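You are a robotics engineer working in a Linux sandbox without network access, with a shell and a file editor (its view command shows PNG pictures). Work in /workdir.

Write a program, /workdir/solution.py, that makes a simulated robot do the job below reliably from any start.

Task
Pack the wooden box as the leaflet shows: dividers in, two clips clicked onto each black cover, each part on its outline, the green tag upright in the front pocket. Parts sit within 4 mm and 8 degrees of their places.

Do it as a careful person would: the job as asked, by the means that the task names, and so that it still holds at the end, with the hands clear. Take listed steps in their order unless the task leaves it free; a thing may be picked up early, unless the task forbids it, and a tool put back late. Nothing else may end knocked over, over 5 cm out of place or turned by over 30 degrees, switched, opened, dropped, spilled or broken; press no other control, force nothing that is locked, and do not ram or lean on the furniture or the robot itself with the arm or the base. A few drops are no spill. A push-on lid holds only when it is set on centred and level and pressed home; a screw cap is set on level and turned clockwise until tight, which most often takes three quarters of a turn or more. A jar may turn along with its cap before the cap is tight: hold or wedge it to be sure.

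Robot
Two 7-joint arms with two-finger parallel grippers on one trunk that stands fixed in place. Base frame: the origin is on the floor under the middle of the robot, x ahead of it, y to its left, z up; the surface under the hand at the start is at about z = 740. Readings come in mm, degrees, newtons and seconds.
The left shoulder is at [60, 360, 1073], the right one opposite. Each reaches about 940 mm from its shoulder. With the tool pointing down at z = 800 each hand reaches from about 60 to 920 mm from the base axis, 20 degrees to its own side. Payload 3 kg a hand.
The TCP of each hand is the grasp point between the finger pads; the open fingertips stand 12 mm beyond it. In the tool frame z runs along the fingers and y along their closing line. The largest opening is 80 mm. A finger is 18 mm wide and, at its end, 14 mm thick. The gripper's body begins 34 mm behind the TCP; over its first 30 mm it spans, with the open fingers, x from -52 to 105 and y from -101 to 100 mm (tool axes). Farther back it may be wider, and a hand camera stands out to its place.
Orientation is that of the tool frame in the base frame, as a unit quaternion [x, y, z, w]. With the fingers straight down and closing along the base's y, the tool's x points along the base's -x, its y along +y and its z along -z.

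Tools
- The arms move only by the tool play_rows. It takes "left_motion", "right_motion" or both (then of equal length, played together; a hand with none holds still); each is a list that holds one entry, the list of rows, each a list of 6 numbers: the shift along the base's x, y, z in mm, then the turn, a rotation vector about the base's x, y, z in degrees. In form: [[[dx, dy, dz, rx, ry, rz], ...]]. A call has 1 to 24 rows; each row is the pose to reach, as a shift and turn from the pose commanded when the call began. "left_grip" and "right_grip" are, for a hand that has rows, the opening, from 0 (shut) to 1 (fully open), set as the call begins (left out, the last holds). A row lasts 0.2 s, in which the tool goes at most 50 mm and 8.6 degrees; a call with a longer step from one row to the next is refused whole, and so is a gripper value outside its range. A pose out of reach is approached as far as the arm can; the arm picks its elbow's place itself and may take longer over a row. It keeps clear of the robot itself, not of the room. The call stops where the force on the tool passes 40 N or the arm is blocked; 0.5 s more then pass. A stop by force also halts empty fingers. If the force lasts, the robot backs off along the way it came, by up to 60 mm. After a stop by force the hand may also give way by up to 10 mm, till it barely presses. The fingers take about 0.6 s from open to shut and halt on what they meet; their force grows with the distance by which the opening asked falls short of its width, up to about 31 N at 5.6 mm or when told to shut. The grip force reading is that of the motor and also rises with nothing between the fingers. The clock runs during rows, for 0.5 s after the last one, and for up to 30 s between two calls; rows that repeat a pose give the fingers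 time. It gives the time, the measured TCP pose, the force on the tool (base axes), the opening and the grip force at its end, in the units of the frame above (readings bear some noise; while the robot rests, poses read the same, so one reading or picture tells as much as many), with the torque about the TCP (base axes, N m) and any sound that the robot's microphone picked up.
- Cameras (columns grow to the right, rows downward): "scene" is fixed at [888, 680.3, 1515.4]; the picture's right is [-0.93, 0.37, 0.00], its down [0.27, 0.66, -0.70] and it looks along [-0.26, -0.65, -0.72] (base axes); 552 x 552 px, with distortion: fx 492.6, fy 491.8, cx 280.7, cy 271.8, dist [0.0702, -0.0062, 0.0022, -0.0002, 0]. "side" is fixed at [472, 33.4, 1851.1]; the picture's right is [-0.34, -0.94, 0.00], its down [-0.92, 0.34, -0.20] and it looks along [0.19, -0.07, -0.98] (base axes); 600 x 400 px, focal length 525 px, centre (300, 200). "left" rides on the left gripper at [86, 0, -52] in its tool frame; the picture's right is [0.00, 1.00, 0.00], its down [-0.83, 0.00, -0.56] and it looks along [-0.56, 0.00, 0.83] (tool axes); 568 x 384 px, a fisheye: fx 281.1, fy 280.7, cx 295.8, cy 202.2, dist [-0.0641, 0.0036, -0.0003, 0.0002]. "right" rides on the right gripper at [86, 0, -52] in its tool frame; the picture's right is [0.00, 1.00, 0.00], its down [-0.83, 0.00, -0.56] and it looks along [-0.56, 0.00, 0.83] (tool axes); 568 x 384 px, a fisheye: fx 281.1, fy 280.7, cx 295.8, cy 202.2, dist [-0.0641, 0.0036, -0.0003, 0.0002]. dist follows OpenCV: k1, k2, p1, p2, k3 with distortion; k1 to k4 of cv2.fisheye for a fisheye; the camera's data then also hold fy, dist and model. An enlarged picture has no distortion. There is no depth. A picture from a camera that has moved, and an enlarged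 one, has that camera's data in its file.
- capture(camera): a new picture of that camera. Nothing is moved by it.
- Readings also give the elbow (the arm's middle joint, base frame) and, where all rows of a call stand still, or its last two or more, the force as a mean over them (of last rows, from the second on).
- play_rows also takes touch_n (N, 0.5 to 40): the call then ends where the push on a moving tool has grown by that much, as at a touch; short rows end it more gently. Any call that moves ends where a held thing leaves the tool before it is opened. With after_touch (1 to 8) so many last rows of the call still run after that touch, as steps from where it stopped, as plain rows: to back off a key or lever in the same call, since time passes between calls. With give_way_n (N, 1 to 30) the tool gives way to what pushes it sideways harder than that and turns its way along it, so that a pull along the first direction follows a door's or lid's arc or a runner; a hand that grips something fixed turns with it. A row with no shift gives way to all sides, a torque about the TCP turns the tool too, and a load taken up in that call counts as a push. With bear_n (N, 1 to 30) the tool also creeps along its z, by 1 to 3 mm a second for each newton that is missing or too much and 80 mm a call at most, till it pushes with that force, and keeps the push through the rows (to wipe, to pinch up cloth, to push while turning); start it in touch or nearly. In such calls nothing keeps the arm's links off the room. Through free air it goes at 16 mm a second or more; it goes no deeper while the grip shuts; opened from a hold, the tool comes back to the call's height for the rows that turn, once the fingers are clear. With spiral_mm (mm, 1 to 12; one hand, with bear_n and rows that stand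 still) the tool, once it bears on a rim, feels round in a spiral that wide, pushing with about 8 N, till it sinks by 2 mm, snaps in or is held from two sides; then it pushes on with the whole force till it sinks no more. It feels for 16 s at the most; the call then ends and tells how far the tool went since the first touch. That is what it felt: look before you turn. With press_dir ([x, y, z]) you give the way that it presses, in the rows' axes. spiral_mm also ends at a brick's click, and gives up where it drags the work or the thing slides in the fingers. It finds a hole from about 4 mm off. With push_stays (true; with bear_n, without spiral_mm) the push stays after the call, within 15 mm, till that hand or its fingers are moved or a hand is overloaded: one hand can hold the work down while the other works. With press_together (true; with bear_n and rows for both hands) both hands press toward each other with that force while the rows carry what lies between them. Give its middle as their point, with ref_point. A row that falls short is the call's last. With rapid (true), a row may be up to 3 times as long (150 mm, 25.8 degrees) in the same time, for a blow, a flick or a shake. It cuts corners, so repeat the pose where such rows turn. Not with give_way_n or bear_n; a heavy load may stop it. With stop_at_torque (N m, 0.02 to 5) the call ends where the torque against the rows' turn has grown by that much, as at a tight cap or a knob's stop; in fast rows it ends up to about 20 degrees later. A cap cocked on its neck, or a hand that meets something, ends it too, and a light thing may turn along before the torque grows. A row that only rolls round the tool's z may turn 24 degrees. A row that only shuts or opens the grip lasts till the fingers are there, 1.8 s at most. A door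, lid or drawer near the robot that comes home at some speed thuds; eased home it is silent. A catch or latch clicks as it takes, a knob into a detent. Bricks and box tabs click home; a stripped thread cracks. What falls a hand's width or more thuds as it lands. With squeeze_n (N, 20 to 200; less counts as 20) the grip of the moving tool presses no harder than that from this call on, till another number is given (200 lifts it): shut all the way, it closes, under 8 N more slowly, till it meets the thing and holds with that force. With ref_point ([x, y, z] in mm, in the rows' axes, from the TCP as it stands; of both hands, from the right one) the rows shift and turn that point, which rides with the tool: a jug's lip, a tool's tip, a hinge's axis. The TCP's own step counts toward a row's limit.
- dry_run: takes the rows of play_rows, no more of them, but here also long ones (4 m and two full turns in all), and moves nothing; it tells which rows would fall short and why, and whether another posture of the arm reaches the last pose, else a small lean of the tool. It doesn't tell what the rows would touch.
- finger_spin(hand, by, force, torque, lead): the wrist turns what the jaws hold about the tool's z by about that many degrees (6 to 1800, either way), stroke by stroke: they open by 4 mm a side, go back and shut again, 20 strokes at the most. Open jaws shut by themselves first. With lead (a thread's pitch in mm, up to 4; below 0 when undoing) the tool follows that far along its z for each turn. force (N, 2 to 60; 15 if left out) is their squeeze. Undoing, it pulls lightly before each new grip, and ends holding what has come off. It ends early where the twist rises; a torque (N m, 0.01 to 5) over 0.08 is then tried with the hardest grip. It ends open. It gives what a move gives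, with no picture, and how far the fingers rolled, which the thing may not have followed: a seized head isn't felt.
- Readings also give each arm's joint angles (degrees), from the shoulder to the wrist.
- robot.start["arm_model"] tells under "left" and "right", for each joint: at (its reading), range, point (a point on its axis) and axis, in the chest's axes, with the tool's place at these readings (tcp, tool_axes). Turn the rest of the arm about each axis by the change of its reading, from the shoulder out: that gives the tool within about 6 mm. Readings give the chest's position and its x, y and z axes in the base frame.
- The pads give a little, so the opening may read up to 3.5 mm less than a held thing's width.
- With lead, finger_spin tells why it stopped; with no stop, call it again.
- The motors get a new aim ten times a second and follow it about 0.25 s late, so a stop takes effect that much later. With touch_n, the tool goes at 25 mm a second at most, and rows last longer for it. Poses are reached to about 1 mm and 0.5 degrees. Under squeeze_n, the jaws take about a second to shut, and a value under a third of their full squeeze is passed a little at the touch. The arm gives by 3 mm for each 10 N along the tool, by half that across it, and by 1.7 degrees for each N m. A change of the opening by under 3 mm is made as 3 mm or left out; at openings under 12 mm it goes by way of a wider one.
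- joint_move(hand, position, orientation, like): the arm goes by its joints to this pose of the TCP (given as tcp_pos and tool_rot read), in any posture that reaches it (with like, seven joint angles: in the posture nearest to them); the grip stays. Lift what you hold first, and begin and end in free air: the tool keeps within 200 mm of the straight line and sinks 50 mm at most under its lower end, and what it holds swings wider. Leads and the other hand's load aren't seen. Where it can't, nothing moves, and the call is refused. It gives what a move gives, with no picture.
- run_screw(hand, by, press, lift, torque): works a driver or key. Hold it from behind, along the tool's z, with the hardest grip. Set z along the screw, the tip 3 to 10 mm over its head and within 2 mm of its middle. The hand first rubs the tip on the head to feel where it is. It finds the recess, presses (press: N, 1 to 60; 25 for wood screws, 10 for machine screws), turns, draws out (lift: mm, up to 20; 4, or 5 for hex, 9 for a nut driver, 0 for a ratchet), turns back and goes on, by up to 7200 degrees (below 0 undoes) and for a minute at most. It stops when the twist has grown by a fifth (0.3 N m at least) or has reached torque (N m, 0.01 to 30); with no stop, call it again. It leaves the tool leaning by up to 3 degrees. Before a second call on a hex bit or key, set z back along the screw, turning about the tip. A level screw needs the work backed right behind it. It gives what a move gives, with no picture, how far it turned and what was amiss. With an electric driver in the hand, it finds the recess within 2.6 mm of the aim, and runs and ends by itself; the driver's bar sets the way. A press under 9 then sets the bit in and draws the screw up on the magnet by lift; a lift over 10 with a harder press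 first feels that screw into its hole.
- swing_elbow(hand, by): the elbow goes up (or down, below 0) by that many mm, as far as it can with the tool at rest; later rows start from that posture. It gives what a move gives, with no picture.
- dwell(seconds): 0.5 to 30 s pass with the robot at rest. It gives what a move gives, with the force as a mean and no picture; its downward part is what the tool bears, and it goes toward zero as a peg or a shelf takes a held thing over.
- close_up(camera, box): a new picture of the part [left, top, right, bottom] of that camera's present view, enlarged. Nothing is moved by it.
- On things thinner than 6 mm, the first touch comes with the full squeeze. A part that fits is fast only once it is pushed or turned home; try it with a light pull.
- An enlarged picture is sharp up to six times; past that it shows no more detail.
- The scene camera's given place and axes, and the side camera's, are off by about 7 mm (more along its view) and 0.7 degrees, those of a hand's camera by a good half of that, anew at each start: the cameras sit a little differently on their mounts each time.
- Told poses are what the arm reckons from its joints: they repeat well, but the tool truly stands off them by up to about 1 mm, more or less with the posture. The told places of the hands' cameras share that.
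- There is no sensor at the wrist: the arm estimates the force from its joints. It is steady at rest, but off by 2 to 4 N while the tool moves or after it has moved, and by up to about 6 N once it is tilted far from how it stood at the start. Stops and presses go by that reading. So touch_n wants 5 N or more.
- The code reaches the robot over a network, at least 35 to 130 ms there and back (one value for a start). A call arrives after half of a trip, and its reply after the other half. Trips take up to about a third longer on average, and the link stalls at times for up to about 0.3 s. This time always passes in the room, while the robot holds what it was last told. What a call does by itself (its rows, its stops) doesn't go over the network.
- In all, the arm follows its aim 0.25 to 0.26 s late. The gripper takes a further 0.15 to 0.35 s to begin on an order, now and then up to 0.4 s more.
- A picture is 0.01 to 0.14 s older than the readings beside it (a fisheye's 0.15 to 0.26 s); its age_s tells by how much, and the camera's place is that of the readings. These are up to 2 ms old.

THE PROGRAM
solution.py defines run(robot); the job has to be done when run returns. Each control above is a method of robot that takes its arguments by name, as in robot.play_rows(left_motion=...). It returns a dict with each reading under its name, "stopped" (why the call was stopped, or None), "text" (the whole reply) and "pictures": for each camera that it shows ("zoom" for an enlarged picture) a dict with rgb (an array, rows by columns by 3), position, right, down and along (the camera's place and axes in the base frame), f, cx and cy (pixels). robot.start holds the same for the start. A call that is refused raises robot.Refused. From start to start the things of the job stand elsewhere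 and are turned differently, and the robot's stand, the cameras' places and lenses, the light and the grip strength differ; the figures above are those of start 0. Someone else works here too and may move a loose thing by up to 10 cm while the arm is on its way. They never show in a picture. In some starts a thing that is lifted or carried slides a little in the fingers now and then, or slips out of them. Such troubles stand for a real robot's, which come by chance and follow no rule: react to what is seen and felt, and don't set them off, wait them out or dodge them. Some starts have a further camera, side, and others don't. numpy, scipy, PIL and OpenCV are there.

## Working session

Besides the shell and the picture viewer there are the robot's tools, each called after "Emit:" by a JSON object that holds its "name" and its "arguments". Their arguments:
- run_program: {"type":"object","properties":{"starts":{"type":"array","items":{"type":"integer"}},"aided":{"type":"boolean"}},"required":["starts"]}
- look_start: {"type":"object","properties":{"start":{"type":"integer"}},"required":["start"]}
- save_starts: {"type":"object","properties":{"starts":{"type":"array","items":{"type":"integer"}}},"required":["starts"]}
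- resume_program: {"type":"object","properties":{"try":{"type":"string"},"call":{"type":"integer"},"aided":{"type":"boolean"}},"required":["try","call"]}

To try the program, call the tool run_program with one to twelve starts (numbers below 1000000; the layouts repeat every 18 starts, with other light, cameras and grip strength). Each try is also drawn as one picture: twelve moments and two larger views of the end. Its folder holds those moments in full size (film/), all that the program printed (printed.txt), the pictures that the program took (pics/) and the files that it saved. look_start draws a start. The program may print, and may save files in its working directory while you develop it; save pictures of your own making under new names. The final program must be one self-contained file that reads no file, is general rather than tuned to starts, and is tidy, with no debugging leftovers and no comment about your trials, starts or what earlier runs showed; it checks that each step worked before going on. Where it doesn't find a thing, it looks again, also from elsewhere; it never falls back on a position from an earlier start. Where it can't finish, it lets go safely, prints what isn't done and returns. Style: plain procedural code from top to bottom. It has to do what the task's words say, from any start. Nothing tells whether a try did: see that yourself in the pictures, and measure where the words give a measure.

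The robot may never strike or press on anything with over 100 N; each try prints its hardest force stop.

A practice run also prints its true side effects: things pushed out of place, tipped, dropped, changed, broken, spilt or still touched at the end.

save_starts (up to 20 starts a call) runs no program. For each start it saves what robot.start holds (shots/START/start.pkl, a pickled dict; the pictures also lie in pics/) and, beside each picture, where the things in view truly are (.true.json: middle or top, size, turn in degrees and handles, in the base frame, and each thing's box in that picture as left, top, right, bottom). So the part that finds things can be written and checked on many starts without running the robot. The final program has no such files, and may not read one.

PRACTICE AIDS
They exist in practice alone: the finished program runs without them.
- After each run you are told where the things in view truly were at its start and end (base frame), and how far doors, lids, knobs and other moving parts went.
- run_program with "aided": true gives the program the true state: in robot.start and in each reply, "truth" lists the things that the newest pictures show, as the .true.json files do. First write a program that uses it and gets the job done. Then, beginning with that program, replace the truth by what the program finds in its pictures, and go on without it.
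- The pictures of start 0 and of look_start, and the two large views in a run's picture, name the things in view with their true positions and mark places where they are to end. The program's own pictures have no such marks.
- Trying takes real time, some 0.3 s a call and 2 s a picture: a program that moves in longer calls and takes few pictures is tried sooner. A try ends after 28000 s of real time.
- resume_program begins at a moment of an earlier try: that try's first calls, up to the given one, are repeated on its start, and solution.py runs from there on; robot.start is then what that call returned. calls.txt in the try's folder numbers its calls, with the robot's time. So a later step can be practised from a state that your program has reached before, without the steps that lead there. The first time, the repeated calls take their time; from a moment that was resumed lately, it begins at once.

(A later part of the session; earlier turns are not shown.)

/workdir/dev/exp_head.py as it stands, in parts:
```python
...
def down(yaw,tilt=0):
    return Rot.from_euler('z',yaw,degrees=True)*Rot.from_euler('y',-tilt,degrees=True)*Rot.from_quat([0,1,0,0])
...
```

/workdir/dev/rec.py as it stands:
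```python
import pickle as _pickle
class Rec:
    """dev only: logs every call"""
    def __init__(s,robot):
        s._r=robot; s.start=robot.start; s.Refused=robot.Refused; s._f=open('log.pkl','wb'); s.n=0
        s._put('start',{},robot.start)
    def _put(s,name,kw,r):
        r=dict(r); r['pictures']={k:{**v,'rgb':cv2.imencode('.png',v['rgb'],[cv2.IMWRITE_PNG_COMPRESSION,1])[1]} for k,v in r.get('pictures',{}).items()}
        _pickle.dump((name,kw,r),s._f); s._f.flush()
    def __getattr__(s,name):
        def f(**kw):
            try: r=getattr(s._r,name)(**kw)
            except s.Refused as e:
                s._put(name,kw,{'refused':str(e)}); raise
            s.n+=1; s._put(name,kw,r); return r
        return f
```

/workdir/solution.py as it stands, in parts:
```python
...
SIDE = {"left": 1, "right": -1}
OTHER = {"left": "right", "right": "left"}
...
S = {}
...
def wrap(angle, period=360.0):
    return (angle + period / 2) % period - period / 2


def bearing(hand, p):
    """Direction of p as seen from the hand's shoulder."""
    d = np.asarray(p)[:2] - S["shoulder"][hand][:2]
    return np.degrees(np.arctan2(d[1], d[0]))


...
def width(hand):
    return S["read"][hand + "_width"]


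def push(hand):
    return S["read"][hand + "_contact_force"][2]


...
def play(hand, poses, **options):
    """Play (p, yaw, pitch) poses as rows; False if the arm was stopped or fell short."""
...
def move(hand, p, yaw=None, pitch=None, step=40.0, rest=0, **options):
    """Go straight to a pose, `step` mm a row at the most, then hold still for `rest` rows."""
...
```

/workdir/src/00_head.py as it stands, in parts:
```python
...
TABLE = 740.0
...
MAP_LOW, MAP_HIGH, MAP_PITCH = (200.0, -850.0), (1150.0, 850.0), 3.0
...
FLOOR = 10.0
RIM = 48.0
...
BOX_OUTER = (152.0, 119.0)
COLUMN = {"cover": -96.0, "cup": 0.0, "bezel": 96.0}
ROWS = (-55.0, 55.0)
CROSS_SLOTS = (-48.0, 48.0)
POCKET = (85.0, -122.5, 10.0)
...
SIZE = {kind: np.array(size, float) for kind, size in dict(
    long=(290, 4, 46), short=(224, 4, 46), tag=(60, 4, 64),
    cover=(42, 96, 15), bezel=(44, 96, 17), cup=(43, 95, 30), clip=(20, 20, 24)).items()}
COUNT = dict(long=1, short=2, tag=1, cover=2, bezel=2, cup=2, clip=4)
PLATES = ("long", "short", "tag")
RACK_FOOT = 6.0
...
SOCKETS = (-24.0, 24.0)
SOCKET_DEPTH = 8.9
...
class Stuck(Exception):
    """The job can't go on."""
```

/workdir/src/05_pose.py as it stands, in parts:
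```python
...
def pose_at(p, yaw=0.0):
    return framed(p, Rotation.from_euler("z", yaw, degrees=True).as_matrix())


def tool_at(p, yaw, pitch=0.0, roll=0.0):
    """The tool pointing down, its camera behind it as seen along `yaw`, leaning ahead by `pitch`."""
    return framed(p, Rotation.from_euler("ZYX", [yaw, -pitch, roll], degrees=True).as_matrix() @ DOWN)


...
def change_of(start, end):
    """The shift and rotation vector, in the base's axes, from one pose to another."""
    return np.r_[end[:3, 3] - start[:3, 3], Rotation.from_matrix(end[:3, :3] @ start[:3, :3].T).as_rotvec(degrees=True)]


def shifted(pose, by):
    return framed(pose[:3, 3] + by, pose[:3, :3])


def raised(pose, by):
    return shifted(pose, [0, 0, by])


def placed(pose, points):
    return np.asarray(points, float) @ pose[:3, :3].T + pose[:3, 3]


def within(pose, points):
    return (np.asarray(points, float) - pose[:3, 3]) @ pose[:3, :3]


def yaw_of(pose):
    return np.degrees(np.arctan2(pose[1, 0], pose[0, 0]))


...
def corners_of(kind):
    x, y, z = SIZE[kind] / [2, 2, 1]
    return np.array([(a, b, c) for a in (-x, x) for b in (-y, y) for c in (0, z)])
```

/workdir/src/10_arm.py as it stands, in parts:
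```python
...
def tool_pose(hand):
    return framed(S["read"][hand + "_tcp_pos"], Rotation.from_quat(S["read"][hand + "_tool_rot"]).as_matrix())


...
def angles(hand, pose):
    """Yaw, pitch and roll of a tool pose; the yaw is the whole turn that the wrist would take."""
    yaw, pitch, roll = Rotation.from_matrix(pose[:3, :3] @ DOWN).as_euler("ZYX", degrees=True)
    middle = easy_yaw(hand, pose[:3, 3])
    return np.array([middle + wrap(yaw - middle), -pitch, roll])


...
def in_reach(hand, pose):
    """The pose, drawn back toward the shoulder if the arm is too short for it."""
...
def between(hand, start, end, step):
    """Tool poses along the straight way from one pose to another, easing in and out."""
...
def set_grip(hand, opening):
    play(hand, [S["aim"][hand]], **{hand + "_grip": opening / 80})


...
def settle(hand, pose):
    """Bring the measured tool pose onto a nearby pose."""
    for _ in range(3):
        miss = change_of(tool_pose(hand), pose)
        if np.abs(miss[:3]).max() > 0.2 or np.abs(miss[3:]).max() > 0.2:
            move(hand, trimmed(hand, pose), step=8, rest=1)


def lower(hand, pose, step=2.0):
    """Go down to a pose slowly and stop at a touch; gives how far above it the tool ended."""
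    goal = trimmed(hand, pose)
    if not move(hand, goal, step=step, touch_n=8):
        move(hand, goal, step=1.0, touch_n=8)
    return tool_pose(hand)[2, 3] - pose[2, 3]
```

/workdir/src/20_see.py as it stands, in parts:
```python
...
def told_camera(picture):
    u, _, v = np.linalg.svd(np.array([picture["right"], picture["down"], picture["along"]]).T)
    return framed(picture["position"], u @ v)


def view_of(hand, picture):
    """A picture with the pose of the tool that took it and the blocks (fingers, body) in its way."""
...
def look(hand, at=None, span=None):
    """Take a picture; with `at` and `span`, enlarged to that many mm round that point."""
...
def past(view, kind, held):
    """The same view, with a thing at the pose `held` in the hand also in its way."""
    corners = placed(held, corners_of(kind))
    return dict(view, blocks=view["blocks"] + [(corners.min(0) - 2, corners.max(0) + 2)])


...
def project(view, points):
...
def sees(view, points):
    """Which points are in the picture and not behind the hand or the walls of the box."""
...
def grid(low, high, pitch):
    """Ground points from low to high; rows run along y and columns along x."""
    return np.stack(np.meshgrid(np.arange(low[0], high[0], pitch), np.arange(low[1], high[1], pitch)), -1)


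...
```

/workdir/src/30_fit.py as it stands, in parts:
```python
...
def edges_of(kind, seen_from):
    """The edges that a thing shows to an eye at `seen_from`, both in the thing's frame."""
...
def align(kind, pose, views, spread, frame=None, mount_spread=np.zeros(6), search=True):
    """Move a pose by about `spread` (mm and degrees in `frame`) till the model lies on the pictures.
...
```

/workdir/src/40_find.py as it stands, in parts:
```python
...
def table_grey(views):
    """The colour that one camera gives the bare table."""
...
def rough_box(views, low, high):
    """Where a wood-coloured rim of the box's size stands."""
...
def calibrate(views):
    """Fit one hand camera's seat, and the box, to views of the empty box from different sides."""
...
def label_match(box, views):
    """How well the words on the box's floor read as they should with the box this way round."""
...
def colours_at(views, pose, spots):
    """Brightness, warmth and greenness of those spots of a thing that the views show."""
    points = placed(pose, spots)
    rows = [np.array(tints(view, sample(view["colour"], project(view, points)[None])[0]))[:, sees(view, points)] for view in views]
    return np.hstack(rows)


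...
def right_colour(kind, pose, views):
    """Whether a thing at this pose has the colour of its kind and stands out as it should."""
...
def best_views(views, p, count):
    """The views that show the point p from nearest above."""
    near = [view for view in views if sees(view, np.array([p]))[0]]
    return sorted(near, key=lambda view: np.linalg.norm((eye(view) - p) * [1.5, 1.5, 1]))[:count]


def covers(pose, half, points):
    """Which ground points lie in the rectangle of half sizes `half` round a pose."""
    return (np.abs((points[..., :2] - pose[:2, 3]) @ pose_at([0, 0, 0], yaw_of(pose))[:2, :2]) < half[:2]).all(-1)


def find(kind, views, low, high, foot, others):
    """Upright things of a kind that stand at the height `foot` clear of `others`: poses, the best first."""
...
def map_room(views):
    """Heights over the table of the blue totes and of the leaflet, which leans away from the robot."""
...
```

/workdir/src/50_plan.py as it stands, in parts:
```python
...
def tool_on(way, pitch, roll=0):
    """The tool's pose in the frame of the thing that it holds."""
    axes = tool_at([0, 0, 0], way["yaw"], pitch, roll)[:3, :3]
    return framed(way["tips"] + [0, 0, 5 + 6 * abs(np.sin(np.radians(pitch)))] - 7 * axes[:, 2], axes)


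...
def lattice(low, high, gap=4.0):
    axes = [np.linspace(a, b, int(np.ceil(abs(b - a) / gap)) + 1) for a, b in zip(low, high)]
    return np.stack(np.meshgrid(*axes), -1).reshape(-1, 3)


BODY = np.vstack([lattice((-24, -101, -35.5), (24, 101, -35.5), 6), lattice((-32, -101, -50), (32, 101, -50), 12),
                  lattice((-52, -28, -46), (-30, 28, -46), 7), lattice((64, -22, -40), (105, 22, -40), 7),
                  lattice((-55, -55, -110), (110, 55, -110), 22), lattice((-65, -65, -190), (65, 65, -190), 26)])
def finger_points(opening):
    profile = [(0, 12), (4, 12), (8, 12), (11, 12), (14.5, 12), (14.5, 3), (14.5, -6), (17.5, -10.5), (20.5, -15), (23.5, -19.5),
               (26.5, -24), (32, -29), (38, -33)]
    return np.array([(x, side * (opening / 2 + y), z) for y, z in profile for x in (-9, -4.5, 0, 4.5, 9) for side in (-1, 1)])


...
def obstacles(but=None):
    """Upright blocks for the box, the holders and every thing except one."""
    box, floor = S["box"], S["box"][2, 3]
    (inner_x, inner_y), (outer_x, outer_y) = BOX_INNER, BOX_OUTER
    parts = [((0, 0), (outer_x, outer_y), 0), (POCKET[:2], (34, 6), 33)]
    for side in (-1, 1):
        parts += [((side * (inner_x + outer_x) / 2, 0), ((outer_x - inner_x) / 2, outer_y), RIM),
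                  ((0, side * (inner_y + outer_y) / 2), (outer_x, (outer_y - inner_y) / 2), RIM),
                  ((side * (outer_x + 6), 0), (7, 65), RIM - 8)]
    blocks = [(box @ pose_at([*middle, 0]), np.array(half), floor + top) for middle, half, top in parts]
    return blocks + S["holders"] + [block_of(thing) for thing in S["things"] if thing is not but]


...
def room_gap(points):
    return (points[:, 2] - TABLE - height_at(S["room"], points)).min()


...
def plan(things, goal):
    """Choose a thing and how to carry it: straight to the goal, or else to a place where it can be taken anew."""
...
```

```bash
cd /workdir && sed -i 's/lattice((64, -22, -40), (105, 22, -40), 7)/lattice((70, -20, -42), (105, 20, -42), 7)/' src/50_plan.py && cat > src/60_do.py <<'E'

# ------------------------------------------------------------------ getting about

def load_points(hand):
    """Points of the hand and of what it holds, in the tool's frame."""
    points = [BODY, finger_points(width(hand))]
    if S["held"][hand]:
        kind, held = S["held"][hand]
        corners = corners_of(kind)
        points.append(placed(held, lattice(corners.min(0), corners.max(0) * [1, 1, 0])))
    return np.vstack(points)


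def clear_height(hand, poses, margin=12.0):
    """By how much the poses have to be raised for the hand and its load to pass over everything."""
    points = np.vstack([placed(pose, load_points(hand)) for pose in poses])
    need = margin - room_gap(points)
    for pose, half, top in obstacles(but=S["carried"]):
        over = covers(pose, half + margin, points)
        need = max(need, top + margin - points[over, 2].min(initial=np.inf))
    return max(0.0, need)


def travel(hand, pose):
    """Go to a pose: up as far as needed, across and down."""
    start = S["aim"][hand]
    level = max(start[2, 3], pose[2, 3])
    ends = [raised(end, level - end[2, 3]) for end in (start, pose)]
    lift = clear_height(hand, between(hand, *ends, 12) + ends)
    ends = [in_reach(hand, raised(end, lift)) for end in ends]
    poses = []
    for a, b, step in zip([start] + ends, ends + [pose], (20, 35, 20)):
        if np.abs(change_of(a, b)).max() > 0.01:
            poses += between(hand, a, b, step)
    arrived = play(hand, poses + [pose])
    joints = S["read"][hand + "_joint angles"]
    if max(abs(joints[2]), abs(joints[4])) > 35 or joints[5] < 5:
        note("posture", hand, joints, pose[:3, 3])
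    return arrived


def rest_pose(hand):
    return tool_at([470, SIDE[hand] * 440, TABLE + 300], 0, -10)


def use(hand):
    """Get the other hand out of the way."""
    other = OTHER[hand]
    if np.abs(change_of(S["aim"][other], rest_pose(other))).max() > 5:
        travel(other, rest_pose(other))


def look_from(hand, pose, at=None, span=None):
    travel(hand, in_reach(hand, pose))
    return look(hand, at, span)


# ------------------------------------------------------------------ surveying the table

def sweep(shift):
    """Pictures of the whole table from both hands."""
    views = []
    for hand in SIDE:
        use(hand)
        set_grip(hand, 80)
        spots = [(560, y, 300, -20) for y in (460, 290, 120)] + [(740, y, 260, 0) for y in (120, 290, 460)]
        views += [look_from(hand, tool_at([x + shift, SIDE[hand] * (y - shift), TABLE + z], 0, pitch)) for x, y, z, pitch in spots]
    return views


def box_views(hand, turns):
    """Enlarged pictures of the box from above, with the hand turned by each of `turns`."""
    middle, views = S["box"][:3, 3], []
    for by, height in turns:
        travel(hand, in_reach(hand, tool_at(middle + [0, 0, height], bearing(hand, middle) + by, -8)))
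        views.append(view_of(hand, S["robot"].close_up(camera=hand, box=[126, 10, 466, 350])["pictures"]["zoom"]))
    return views


def learn_box(views):
    """Find the box, seat both hand cameras by its outlines and read which way round it stands."""
    S["box"] = rough_box(views, (300, -650), (1000, 650))
    for hand in ("right", "left"):
        use(hand)
        close = box_views(hand, [(0, 200), (-SIDE[hand] * 90, 170), (-SIDE[hand] * 45, 140), (SIDE[hand] * 45, 170)])
        if not calibrate(close + best_views([view for view in views if view["hand"] == hand], S["box"][:3, 3], 2)):
            S["box"] = None
            return False
        note("calibrated", hand, change_of(S["told mount"][hand], S["mount"][hand]), S["box"][:3, 3], yaw_of(S["box"]))
    S["box"] = max((S["box"], S["box"] @ pose_at([0, 0, 0], 180)), key=lambda box: label_match(box, close))
    return True


def text_side_out(pose, views):
    """The tag's pose, turned so that its lettered face is toward its -y."""
    view = max(best_views(views, placed(pose, [0, 0, 50]), 4), key=lambda view: abs(within(pose, eye(view))[1]))
    if within(pose, eye(view))[1] > 0:
        pose = pose @ pose_at([0, 0, 0], 180)
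    green = colours_at([view], pose, lattice((-22, -2, 36), (22, -2, 56), 2))[2]
    return pose if np.mean(green < 0.6 * np.percentile(green, 90)) > 0.12 else pose @ pose_at([0, 0, 0], 180)


def list_things(views):
    """List the things that are not packed yet, as the views show them; True if none is missing."""
    S["things"] = [thing for thing in S["things"] if thing["seat"] is not None]
    box = (S["box"], np.array(BOX_OUTER) + 3)
    for kind, count in COUNT.items():
        missing = count - sum(thing["kind"] == kind for thing in S["things"])
        if not missing:
            continue
        taken = [(thing["pose"], SIZE[thing["kind"]][:2] / 2 + (14 if thing["kind"] in PLATES else 3)) for thing in S["things"]]
        foot = TABLE + (RACK_FOOT if kind in PLATES else 0)
        for pose in find(kind, views, (300, -760), (1000, 680), foot, taken + [box]):
            if missing and not any(covers(other, half + SIZE[kind].min() / 2, pose[:3, 3]) for other, half in taken):
                S["things"].append(dict(kind=kind, pose=text_side_out(pose, views) if kind == "tag" else pose, seat=None))
                taken.append((pose, SIZE[kind][:2] / 2 + 3))
                missing -= 1
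    note("things", [(t["kind"], *np.rint([*t["pose"][:2, 3], yaw_of(t["pose"])]).astype(int).tolist()) for t in S["things"] if t["seat"] is None])
    return len(S["things"]) == sum(COUNT.values())


def survey():
    """Look over the table, from other places too if need be, till the box and all things are found."""
    for shift in (0, 45, -35):
        views = sweep(shift)
        S["grey"] = {hand: table_grey([view for view in views if view["hand"] == hand]) for hand in SIDE}
        if S["box"] is None and not learn_box(views):
            continue
        S["room"] = map_room(views)
        if list_things(views):
            break
    if S["box"] is None:
        raise Stuck("the box was not found")
    if not S["holders"]:
        plates = [thing for thing in S["things"] if thing["kind"] in PLATES]
        S["rack"] = [thing["pose"] for thing in plates if thing["kind"] != "tag"]
        S["holders"] = [(thing["pose"], np.array((36, 16) if thing["kind"] == "tag" else (86, 24)), TABLE + 24) for thing in plates]


# ------------------------------------------------------------------ measuring from close by

def spread_for(kind, mm):
    return [mm, mm, 0, 0, 0, 0 if kind == "clip" else 50 * mm / SIZE[kind].max()]


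def zoom_on(hand, kind, pose):
    return look(hand, placed(pose, [0, 0, SIZE[kind][2] / 2]), 1.5 * SIZE[kind].max() + 25)


def measure(hand, kind, pose, mm=3.0):
    """The pose of a thing that stands about at `pose`, from where the hand is; None if it isn't there."""
    view = zoom_on(hand, kind, pose)
    found, quality, shown = align(kind, pose, [view], spread_for(kind, mm))
    good = quality > 0.5 and shown > 0.3 and right_colour(kind, found, [view])
    note("measure", kind, change_of(pose, found)[[0, 1, 5]], quality, shown, good, pic=(view, kind, found))
    return found if good else None


def move_box(box):
    for thing in S["things"]:
        if thing["seat"] is not None:
            thing["pose"] = box @ np.linalg.inv(S["box"]) @ thing["pose"]
    S["box"] = box


def track_box(hand, mm=2.0):
    """Correct the box's pose by a picture from where the hand is; False if it isn't there."""
    view = look(hand)
    if S["held"][hand]:
        view = past(view, *S["held"][hand])
    box, quality, shown = align("box", S["box"], [view], [mm, mm, 0, 0, 0, mm / 4])
    note("box", change_of(S["box"], box)[[0, 1, 5]], quality, shown, pic=(view, "box", box))
    if quality > 0.55 and shown > 0.1:
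        move_box(box)
    return quality > 0.55 and shown > 0.1


def in_hand(hand, roll=0):
    """Measure how the thing lies in the hand; False if it isn't seen there."""
    kind, held = S["held"][hand]
    tool = tool_pose(hand)
    middle = placed(tool @ held, [0, 0, SIZE[kind][2] / 2])
    view = look(hand) if kind in ("long", "short") else look(hand, middle, 1.5 * SIZE[kind].max() + 25)
    expected = view["tool"] @ held
    still = align(kind, expected, [view], [1.2, 0.7, 0.7, 0.7 + abs(roll) / 2, 1, 0.7], view["tool"])
    slid = align(kind, expected, [view], [5, 0.7, 5, 0.7 + abs(roll) / 2, 7, 0.7], view["tool"])
    pose, quality, shown = slid if slid[1] > still[1] + 0.08 else still
    found = np.linalg.inv(view["tool"]) @ pose
    note("in hand", kind, change_of(held, found), still[1], slid[1], shown, pic=(view, kind, pose))
    if quality > 0.4:
        S["held"][hand] = (kind, found)
    return quality > 0.4


# ------------------------------------------------------------------ taking and putting

def holding(hand, way):
    return way["span"] - 4 < width(hand) < way["span"] + 3


def take(job):
    """Look at the thing, grip it and lift it; False if it wasn't there or the grip failed."""
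    hand, way, thing = job["hand"], job["way"], job["thing"]
    kind, pose, on = thing["kind"], job["start"], tool_on(way, job["pitch"], job["roll"])
    use(hand)
    set_grip(hand, 80)
    for attempt in range(3):
        travel(hand, in_reach(hand, raised(pose @ on, 60)))
        found = measure(hand, kind, pose, 8.0 if kind in PLATES and not attempt else 3.0)
        if found is None:
            return False
        moved, pose, thing["pose"] = np.linalg.norm((found - pose)[:3, 3]), found, found
        if moved < 2.5:
            break
    set_grip(hand, way["before"])
    depth = SIZE[kind][2] - way["tips"][2]
    move(hand, raised(pose @ on, depth + 8), step=10, rest=1)
    short = lower(hand, pose @ on)
    if short < 2.5:
        set_grip(hand, way["hold"])
    note("take", kind, hand, short, width(hand), push(hand))
    if short >= 2.5 or not holding(hand, way):
        set_grip(hand, way["before"])
        move(hand, in_reach(hand, raised(S["aim"][hand], 60)), step=10)
        return False
    S["held"][hand], S["carried"], thing["seat"] = (kind, np.linalg.inv(tool_on(way, job["pitch"]))), thing, None
    return move(hand, raised(S["aim"][hand], 25 if kind in PLATES else 12), step=5) and holding(hand, way)


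def let_go(hand, way):
    """Open the grip and draw the hand straight up."""
    S["carried"]["pose"] = tool_pose(hand) @ S["held"][hand][1]
    set_grip(hand, way["after"])
    S["held"][hand] = S["carried"] = None
    move(hand, raised(S["aim"][hand], 22), step=5)
    move(hand, in_reach(hand, raised(S["aim"][hand], 45)), step=15, rest=1)


def tool_for(hand, pose):
    """The tool pose that brings the held thing to `pose`."""
    return pose @ np.linalg.inv(S["held"][hand][1])


def press_clip(hand, seated):
    """Push the held clip down into its socket, keeping it on the socket's axis, till it clicks."""
    S["heard"], idle = "", push(hand)
    for _ in range(22):
        miss = (seated - tool_pose(hand))[:3, 3]
        note(" press", miss, push(hand) - idle, S["heard"], quiet=True)
        load = push(hand) - idle
        if "snap" in S["heard"] or load > 30 or (load > 9 and miss[2] < -3.2) or miss[2] > 2:
            break
        move(hand, shifted(S["aim"][hand], [*(0.8 * miss[:2]), -0.9]))
    for _ in range(8):
        if push(hand) - idle > 3:
            miss = (seated - tool_pose(hand))[:3, 3]
            move(hand, shifted(S["aim"][hand], [*(0.8 * miss[:2]), 1.2]))
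    note("pressed", miss, load, S["heard"])
    return "snap" in S["heard"]


def put_clip(job, cover, socket):
    """Click the held clip into a socket of a cover."""
    hand, yaw = job["hand"], yaw_of(job["end"])
    for attempt in range(4):
        tool = tool_for(hand, pose_at(placed(cover["pose"], [0, 0, RIM + 25]), yaw))
        travel(hand, in_reach(hand, shifted(tool, -30 * tool[:3, 0] * [1, 1, 0])))
        if not holding(hand, job["way"]) or not in_hand(hand):
            return False
        view = past(zoom_on(hand, "cover", cover["pose"]), *S["held"][hand])
        found, quality, shown = align("cover", cover["pose"], [view], spread_for("cover", 2))
        note("cover", change_of(cover["pose"], found)[[0, 1, 5]], quality, shown, pic=(view, "cover", found))
        if quality < 0.6 or shown < 0.3:
            return False
        cover["pose"] = found
        seated = tool_for(hand, pose_at(placed(found, [0, socket, SOCKET_DEPTH]), yaw))
        if not (move(hand, raised(seated, RIM), rest=1) and lower(hand, raised(seated, 6.5), 3.0) < 2):
            return False
        settle(hand, raised(seated, 6.0))
        if press_clip(hand, seated):
            let_go(hand, job["way"])
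            return True
        move(hand, raised(seated, RIM), step=6)
    return False


def put(job):
    """Set the held thing down at the end of its way and let go of it."""
    hand, way, kind = job["hand"], job["way"], job["thing"]["kind"]
    in_box = np.linalg.inv(S["box"]) @ job["end"]
    above = TABLE + FLOOR + RIM + 15 - job["end"][2, 3] if job["direct"] else 30
    travel(hand, in_reach(hand, raised(tool_for(hand, job["end"]), above)))
    if not holding(hand, way) or not in_hand(hand, job["roll"]):
        return False
    end = job["end"]
    if job["direct"]:
        if not track_box(hand):
            return False
        end = S["box"] @ in_box
    tool = tool_for(hand, end)
    move(hand, raised(tool, above - 8), step=10, rest=1)
    settle(hand, raised(tool, above - 10))
    short = lower(hand, raised(tool, 3))
    if short < 1.5:
        short = lower(hand, raised(tool, 0.3 if kind in PLATES else -0.3), 1.0)
    note("put", kind, hand, short, push(hand))
    if short > 2.5:
        move(hand, raised(tool, above), step=6)
        return False
    let_go(hand, way)
    job["thing"]["pose"] = end
    return True


def check(hand, thing, seat):
    """Look whether a thing sits at its seat in the box."""
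    kind, goal = thing["kind"], S["box"] @ seat
    tool = S["aim"][hand]
    yaw = angles(hand, tool)[0]
    set_grip(hand, 80)
    ahead = pose_at([0, 0, 0], yaw)[:3, 0]
    travel(hand, in_reach(hand, tool_at(goal[:3, 3] * [1, 1, 0] + [0, 0, TABLE + 170] + 20 * ahead, yaw)))
    track_box(hand)
    found = measure(hand, kind, thing["pose"])
    if found is None:
        return False
    thing["pose"] = found
    off = np.linalg.inv(S["box"] @ seat) @ found
    note("CHECK", kind, off[:2, 3], wrap(yaw_of(off), 180))
    return np.linalg.norm(off[:2, 3]) < 2.5 and (kind == "clip" or abs(wrap(yaw_of(off), 180)) < 4)


def pack(kind, seat, cover=None, socket=0):
    """Bring one thing of a kind to its seat, a pose in the box's frame."""
    for _ in range(6):
        loose = [thing for thing in S["things"] if thing["kind"] == kind and thing["seat"] is None]
        job = plan(loose, S["box"] @ seat) if loose else None
        if job is None:
            raise Stuck("no way was found to bring a " + kind)
        hand, thing = job["hand"], job["thing"]
        note("== job", kind, hand, job["way"]["yaw"], job["pitch"], job["roll"], job["start"][:2, 3], job["end"][:2, 3], job["direct"], job["cost"])
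        if not take(job):
            raise Stuck("take")
        if not (put_clip(job, cover, socket) if cover and job["direct"] else put(job)):
            raise Stuck("put")
        if job["direct"]:
            thing["seat"] = seat
            if kind in COLUMN:
                S["bare"].remove(tuple(seat[:2, 3]))
            elif kind in ("long", "short"):
                S["walls"].append(seat)
            check(hand, thing, seat)
            return thing
    raise Stuck("tries")

E
cat > src/70_run.py <<'E'

# ------------------------------------------------------------------ the job

def begin(robot):
    start = robot.start
    S.clear()
    S.update(robot=robot, read=start, heard="", box=None, walls=[], things=[], holders=[], rack=[], carried=None,
             held=dict.fromkeys(SIDE), bare=[(x, y) for x in COLUMN.values() for y in ROWS],
             room=np.zeros(grid(MAP_LOW, MAP_HIGH, MAP_PITCH).shape[:2]))
    S["aim"] = {hand: tool_pose(hand) for hand in SIDE}
    S["shoulder"] = {hand: np.array(start["arm_model"][hand]["point"][0]) + start["chest position"] for hand in SIDE}
    S["lens"] = {hand: start["pictures"][hand] for hand in SIDE}
    S["told mount"] = {hand: np.linalg.inv(tool_pose(hand)) @ told_camera(S["lens"][hand]) for hand in SIDE}
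    S["mount"] = dict(S["told mount"])


def run(robot):
    begin(robot)
    try:
        survey()
        pack("long", pose_at([0, 0, 0]))
        for x in CROSS_SLOTS:
            pack("short", pose_at([x, 0, 0], 90))
        for cover in [pack("cover", pose_at([COLUMN["cover"], y, 0])) for y in ROWS]:
            for socket in SOCKETS:
                seat = np.linalg.inv(S["box"]) @ cover["pose"] @ pose_at([0, socket, SOCKET_DEPTH])
                pack("clip", seat, cover, socket)
        for kind in ("cup", "bezel"):
            for y in ROWS:
                pack(kind, pose_at([COLUMN[kind], y, 0]))
        pack("tag", pose_at(POCKET))
        for hand in SIDE:
            use(hand)
    except Stuck as reason:
        print("Not done:", reason)
E
sed -i 's/    box, floor = S\["box"\], S\["box"\]\[2, 3\]/    if S["box"] is None:\n        return []\n    box, floor = S["box"], S["box"][2, 3]/' src/50_plan.py
cat > dev/devtail.py <<'E'

# ---- dev only
_N=[0]; _out=[None]
def note(*a,pic=None,quiet=False):
    def f(v):
        if isinstance(v,np.ndarray): return '['+' '.join('%.1f'%x for x in v.ravel())+']'
        if isinstance(v,(float,np.floating)): return '%.2f'%v
        return str(v)
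    n=getattr(S.get('robot'),'n',0)
    line='#%d '%n+' '.join(f(v) for v in a)
    if _out[0] is None: _out[0]=open('notes.txt','w')
    _out[0].write(line+'\n'); _out[0].flush()
    if pic:
        view,kind,pose=pic; im=view['rgb'].copy(); e=edges_of(kind,within(pose,eye(view))); P=placed(pose,e[:,:3]); P=P[sees(view,P)]
        for u in project(view,P): cv2.circle(im,tuple(np.rint(u*16).astype(int).tolist()),14,(255,0,0),-1,cv2.LINE_AA,4)
        cv2.putText(im,line[:70],(2,14),0,0.45,(255,255,0)); cv2.imwrite('o%04d_%s.jpg'%(n,a[0].replace(' ','')),im[...,::-1])
_run=run
def run(robot):
    _out[0]=None
    robot=Rec(robot)
    try: _run(robot)
    finally:
        S2={k:v for k,v in S.items() if k not in('robot','lens','read')}
        _pickle.dump(S2,open('state.pkl','wb'))
E
cat > dev/build.py <<'E'
import glob,sys,re,ast
src=''.join(open(f).read() for f in sorted(glob.glob('/workdir/src/*.py')))
if len(sys.argv)>1 and sys.argv[1]=='final':
    tree=ast.parse(src); lines=src.split('\n'); drop=set()
    for n in ast.walk(tree):
        if isinstance(n,ast.If) and not n.orelse and all(isinstance(b,ast.Expr) and isinstance(b.value,ast.Call) and getattr(b.value.func,'id','')=='note' for b in n.body): drop|=set(range(n.lineno-1,n.end_lineno))
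        if isinstance(n,ast.Expr) and isinstance(n.value,ast.Call) and getattr(n.value.func,'id','')=='note': drop|=set(range(n.lineno-1,n.end_lineno))
    src='\n'.join(l for i,l in enumerate(lines) if i not in drop)
else:
    src+=open('/workdir/dev/rec.py').read()+open('/workdir/dev/devtail.py').read()
ast.parse(src); open('/workdir/solution.py','w').write(src); print(len(src.split('\n')),'lines')
E
python dev/build.py; python -m pyflakes solution.py 2>/dev/null | head
```

```text
1292 lines
```

Emit:
{"name": "run_program", "arguments": {"starts": [11]}}

```text
start 11: the program ran to its end; ended at 377 s after 227 calls; force stops 0; side effects: wb clip1 is still touched; picture: runs/013_start11/film.png
truly, at the start (base frame, mm): wooden set box middle [577.0, -40.0, 769.0], turned -179.0 degrees; long divider middle [695.0, 130.0, 769.0], turned 0.0 degrees; short divider middle [695.0, 220.0, 769.0], turned 0.0 degrees; short divider middle [695.0, 175.0, 769.0], turned 0.0 degrees; black trim cover middle [618.0, -327.0, 747.0], turned -92.0 degrees; grey pull cup middle [587.0, -432.0, 755.0], turned 45.0 degrees; silver switch bezel middle [670.0, -214.0, 748.0], turned 87.0 degrees; black trim cover middle [778.0, -297.0, 747.0], turned -71.0 degrees; grey pull cup middle [825.0, -474.0, 755.0], turned 140.0 degrees; silver switch bezel middle [506.0, -317.0, 748.0], turned -2.0 degrees; green lot tag middle [785.0, 305.0, 778.0], turned -90.0 degrees; white cover clip middle [603.0, 346.0, 752.0], turned -69.0 degrees; white cover clip middle [519.0, 284.0, 752.0], turned -47.0 degrees; white cover clip middle [544.0, 241.0, 752.0], turned -104.0 degrees; white cover clip middle [728.0, 314.0, 752.0], turned -44.0 degrees; blue stock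 tote middle [670.0, 500.0, 777.0], turned -90.0 degrees
truly, at the end (base frame, mm): wooden set box middle [577.0, -41.0, 769.0], turned -179.0 degrees; long divider middle [577.0, -46.0, 773.0], turned 2.0 degrees; short divider middle [625.0, -45.0, 773.0], turned -89.0 degrees; short divider middle [529.0, -47.0, 773.0], turned -88.0 degrees; black trim cover middle [671.0, 11.0, 757.0], turned 1.0 degrees; grey pull cup middle [587.0, -432.0, 755.0], turned 45.0 degrees; silver switch bezel middle [670.0, -214.0, 748.0], turned 87.0 degrees; black trim cover middle [674.0, -100.0, 757.0], turned 1.0 degrees; grey pull cup middle [825.0, -474.0, 755.0], turned 140.0 degrees; silver switch bezel middle [506.0, -317.0, 748.0], turned -2.0 degrees; green lot tag middle [785.0, 305.0, 778.0], turned -90.0 degrees; white cover clip middle [603.0, 346.0, 752.0], turned -69.0 degrees; white cover clip middle [659.0, -18.0, 836.0], turned -46.0 degrees; white cover clip middle [544.0, 241.0, 752.0], turned -104.0 degrees; white cover clip middle [728.0, 314.0, 752.0], turned -44.0 degrees; leaflet middle [977.0, -191.0, 873.0], turned -87.0 degrees
Not done: put
```

```bash
cd /workdir; ls runs | tail -5; cat runs/013_start11/notes.txt; ls runs/013_start11; wc -l src/*.py
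```

```text
012_start4
012_start5
012_start6
012_start8
013_start11
#36 calibrated right [-2.5 0.6 -0.0 0.0 -0.4 -0.1] [576.7 -45.5 750.0] 1.30
#45 calibrated left [-1.8 -0.6 2.6 0.3 0.0 -0.2] [577.0 -45.4 750.0] 1.55
#45 things [('long', 693, 130, 0), ('short', 693, 219, 0), ('short', 693, 174, 0), ('tag', 784, 305, -90), ('cover', 617, -327, 89), ('cover', 777, -299, 110), ('bezel', 504, -318, -2), ('bezel', 669, -216, 86), ('cup', 822, -475, 140), ('cup', 585, -435, 45), ('clip', 519, 282, 0), ('clip', 602, 345, 0), ('clip', 727, 313, 0), ('clip', 544, 239, 0)]
#45 == job long left 0 0 0 [693.1 129.9] [577.0 -45.4] True 6.90
#48 measure long [0.8 -0.1 -0.0] 0.88 0.86 True
#52 take long left 0.50 3.20 0.80
#55 in hand long [0.1 -0.4 0.1 -0.0 0.1 0.0] 0.72 0.76 0.40
#56 box [0.1 -0.3 0.0] 0.88 0.60
#63 put long left -0.03 0.80
#69 box [0.1 0.4 -0.0] 0.88 0.74
#70 measure long [3.3 -0.1 0.2] 0.74 0.88 True
#70 CHECK long [-3.3 0.2] 0.18
#70 == job short left 0 0 0 [692.9 219.0] [625.2 -44.0] True 7.03
#73 measure short [2.4 0.6 0.1] 0.95 1.00 True
#77 take short left -0.20 3.20 1.00
#80 in hand short [1.9 -0.5 -0.2 0.1 -0.2 -0.0] 0.94 0.93 0.65
#81 box [-0.2 -0.0 0.0] 0.80 0.71
#86 put short left 0.25 0.30
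#92 box [-0.2 0.0 -0.1] 0.84 0.75
#93 measure short [0.4 -1.2 0.1] 0.84 1.00 True
#93 CHECK short [1.2 0.3] 0.08
#93 == job short left 0 0 0 [693.4 174.2] [528.8 -46.6] True 5.81
#96 measure short [1.8 0.8 0.1] 0.93 1.00 True
#100 take short left 0.10 3.20 0.40
#103 in hand short [1.5 -0.4 -0.3 0.0 -0.5 -0.0] 0.90 0.91 0.65
#104 box [0.0 -0.2 0.0] 0.79 0.64
#111 put short left 0.74 0.60
#117 box [-0.5 0.4 -0.1] 0.82 0.69
#118 measure short [0.1 0.5 0.2] 0.85 1.00 True
#118 CHECK short [-0.5 0.1] 0.17
#118 == job cover right 90 0 0 [616.9 -327.2] [670.8 12.4] True 12.78
#123 measure cover [1.1 -0.2 -0.3] 0.77 1.00 True
#127 take cover right -0.10 11.20 0.30
#130 in hand cover [-1.0 -0.4 1.4 -0.0 -0.5 -0.1] 0.96 0.87 0.50
#131 box [0.6 -0.8 -0.3] 0.74 0.29
#138 put cover right -0.62 -0.10
#144 box [-0.0 -0.1 0.0] 0.77 0.53
#145 measure cover [-2.5 0.7 0.6] 0.42 1.00 False
#145 == job cover right 90 0 0 [776.6 -298.7] [674.0 -98.9] True 13.11
#148 measure cover [1.3 0.8 -0.8] 0.61 1.00 True
#152 take cover right -0.10 11.20 -0.30
#155 in hand cover [-1.3 -0.3 1.2 0.0 -0.9 -0.2] 0.92 0.89 0.50
#156 box [0.4 -0.2 -0.1] 0.75 0.31
#163 put cover right 0.18 -0.70
#169 box [-0.0 0.1 0.1] 0.75 0.81
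#170 measure cover [-2.8 0.6 0.3] 0.52 1.00 False
#170 == job clip left 0 0 0 [518.6 282.5] [672.5 -13.0] True 22.31
#175 measure clip [0.9 1.2 0.0] 0.88 1.00 True
#179 take clip left 0.20 10.90 -0.10
#182 in hand clip [0.4 -0.2 0.2 -0.0 0.1 -0.0] 0.60 0.46 0.40
#183 cover [1.8 -3.4 0.1] 0.71 1.00
#186  press [-0.1 0.2 -5.8] 0.00 
#187  press [0.4 -0.6 -5.1] -1.40 
#188  press [-0.3 0.3 -4.5] 0.50 
#189  press [0.4 -0.2 -4.3] 2.50 
#190  press [0.3 -0.2 -4.3] 4.70 
#191  press [-0.9 0.3 -4.4] 6.40 
#192  press [-0.7 0.3 -4.4] 6.90 
#193  press [-0.5 0.3 -4.3] 7.20 
#194  press [-0.5 0.5 -4.3] 7.70 
#195  press [-0.4 0.5 -4.3] 9.40 
#200 pressed [0.6 -0.3 -4.5] 9.40 
#203 in hand clip [0.1 -0.0 -0.0 0.0 0.1 -0.0] 0.60 0.54 0.40
#204 cover [-0.1 0.6 0.3] 0.63 1.00
#209  press [-0.5 -0.3 -6.1] 0.00 
#210  press [0.6 0.6 -4.9] -0.90 
#211  press [-0.5 -0.4 -4.6] 1.20 
#212  press [0.3 0.2 -4.4] 1.70 
#213  press [0.2 0.4 -4.4] 3.60 
#214  press [-0.8 0.6 -4.6] 5.40 
#215  press [-0.4 0.4 -4.6] 6.20 
#216  press [-0.2 0.1 -4.4] 8.10 
#217  press [-0.1 0.0 -4.4] 8.30 
#218  press [0.0 -0.1 -4.3] 10.00 
#223 pressed [0.3 -0.2 -4.5] 10.00 
#226 in hand clip [0.1 -0.0 -0.1 0.0 0.1 -0.0] 0.65 0.54 0.40
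#227 cover [0.5 0.6 -0.3] 0.42 1.00
calls.txt
film
film.png
log.pkl
notes.txt
o0048_measure.jpg
o0055_inhand.jpg
o0056_box.jpg
o0069_box.jpg
o0070_measure.jpg
o0073_measure.jpg
o0080_inhand.jpg
o0081_box.jpg
o0092_box.jpg
o0093_measure.jpg
o0096_measure.jpg
o0103_inhand.jpg
o0104_box.jpg
o0117_box.jpg
o0118_measure.jpg
o0123_measure.jpg
o0130_inhand.jpg
o0131_box.jpg
o0144_box.jpg
o0145_measure.jpg
o0148_measure.jpg
o0155_inhand.jpg
o0156_box.jpg
o0169_box.jpg
o0170_measure.jpg
o0175_measure.jpg
o0182_inhand.jpg
o0183_cover.jpg
o0203_inhand.jpg
o0204_cover.jpg
o0226_inhand.jpg
o0227_cover.jpg
pics
printed.txt
solution.py
state.pkl
   46 src/00_head.py
   60 src/05_pose.py
  104 src/10_arm.py
  115 src/20_see.py
  149 src/30_fit.py
  211 src/40_find.py
  176 src/50_plan.py
  355 src/60_do.py
   35 src/70_run.py
 1251 total
```

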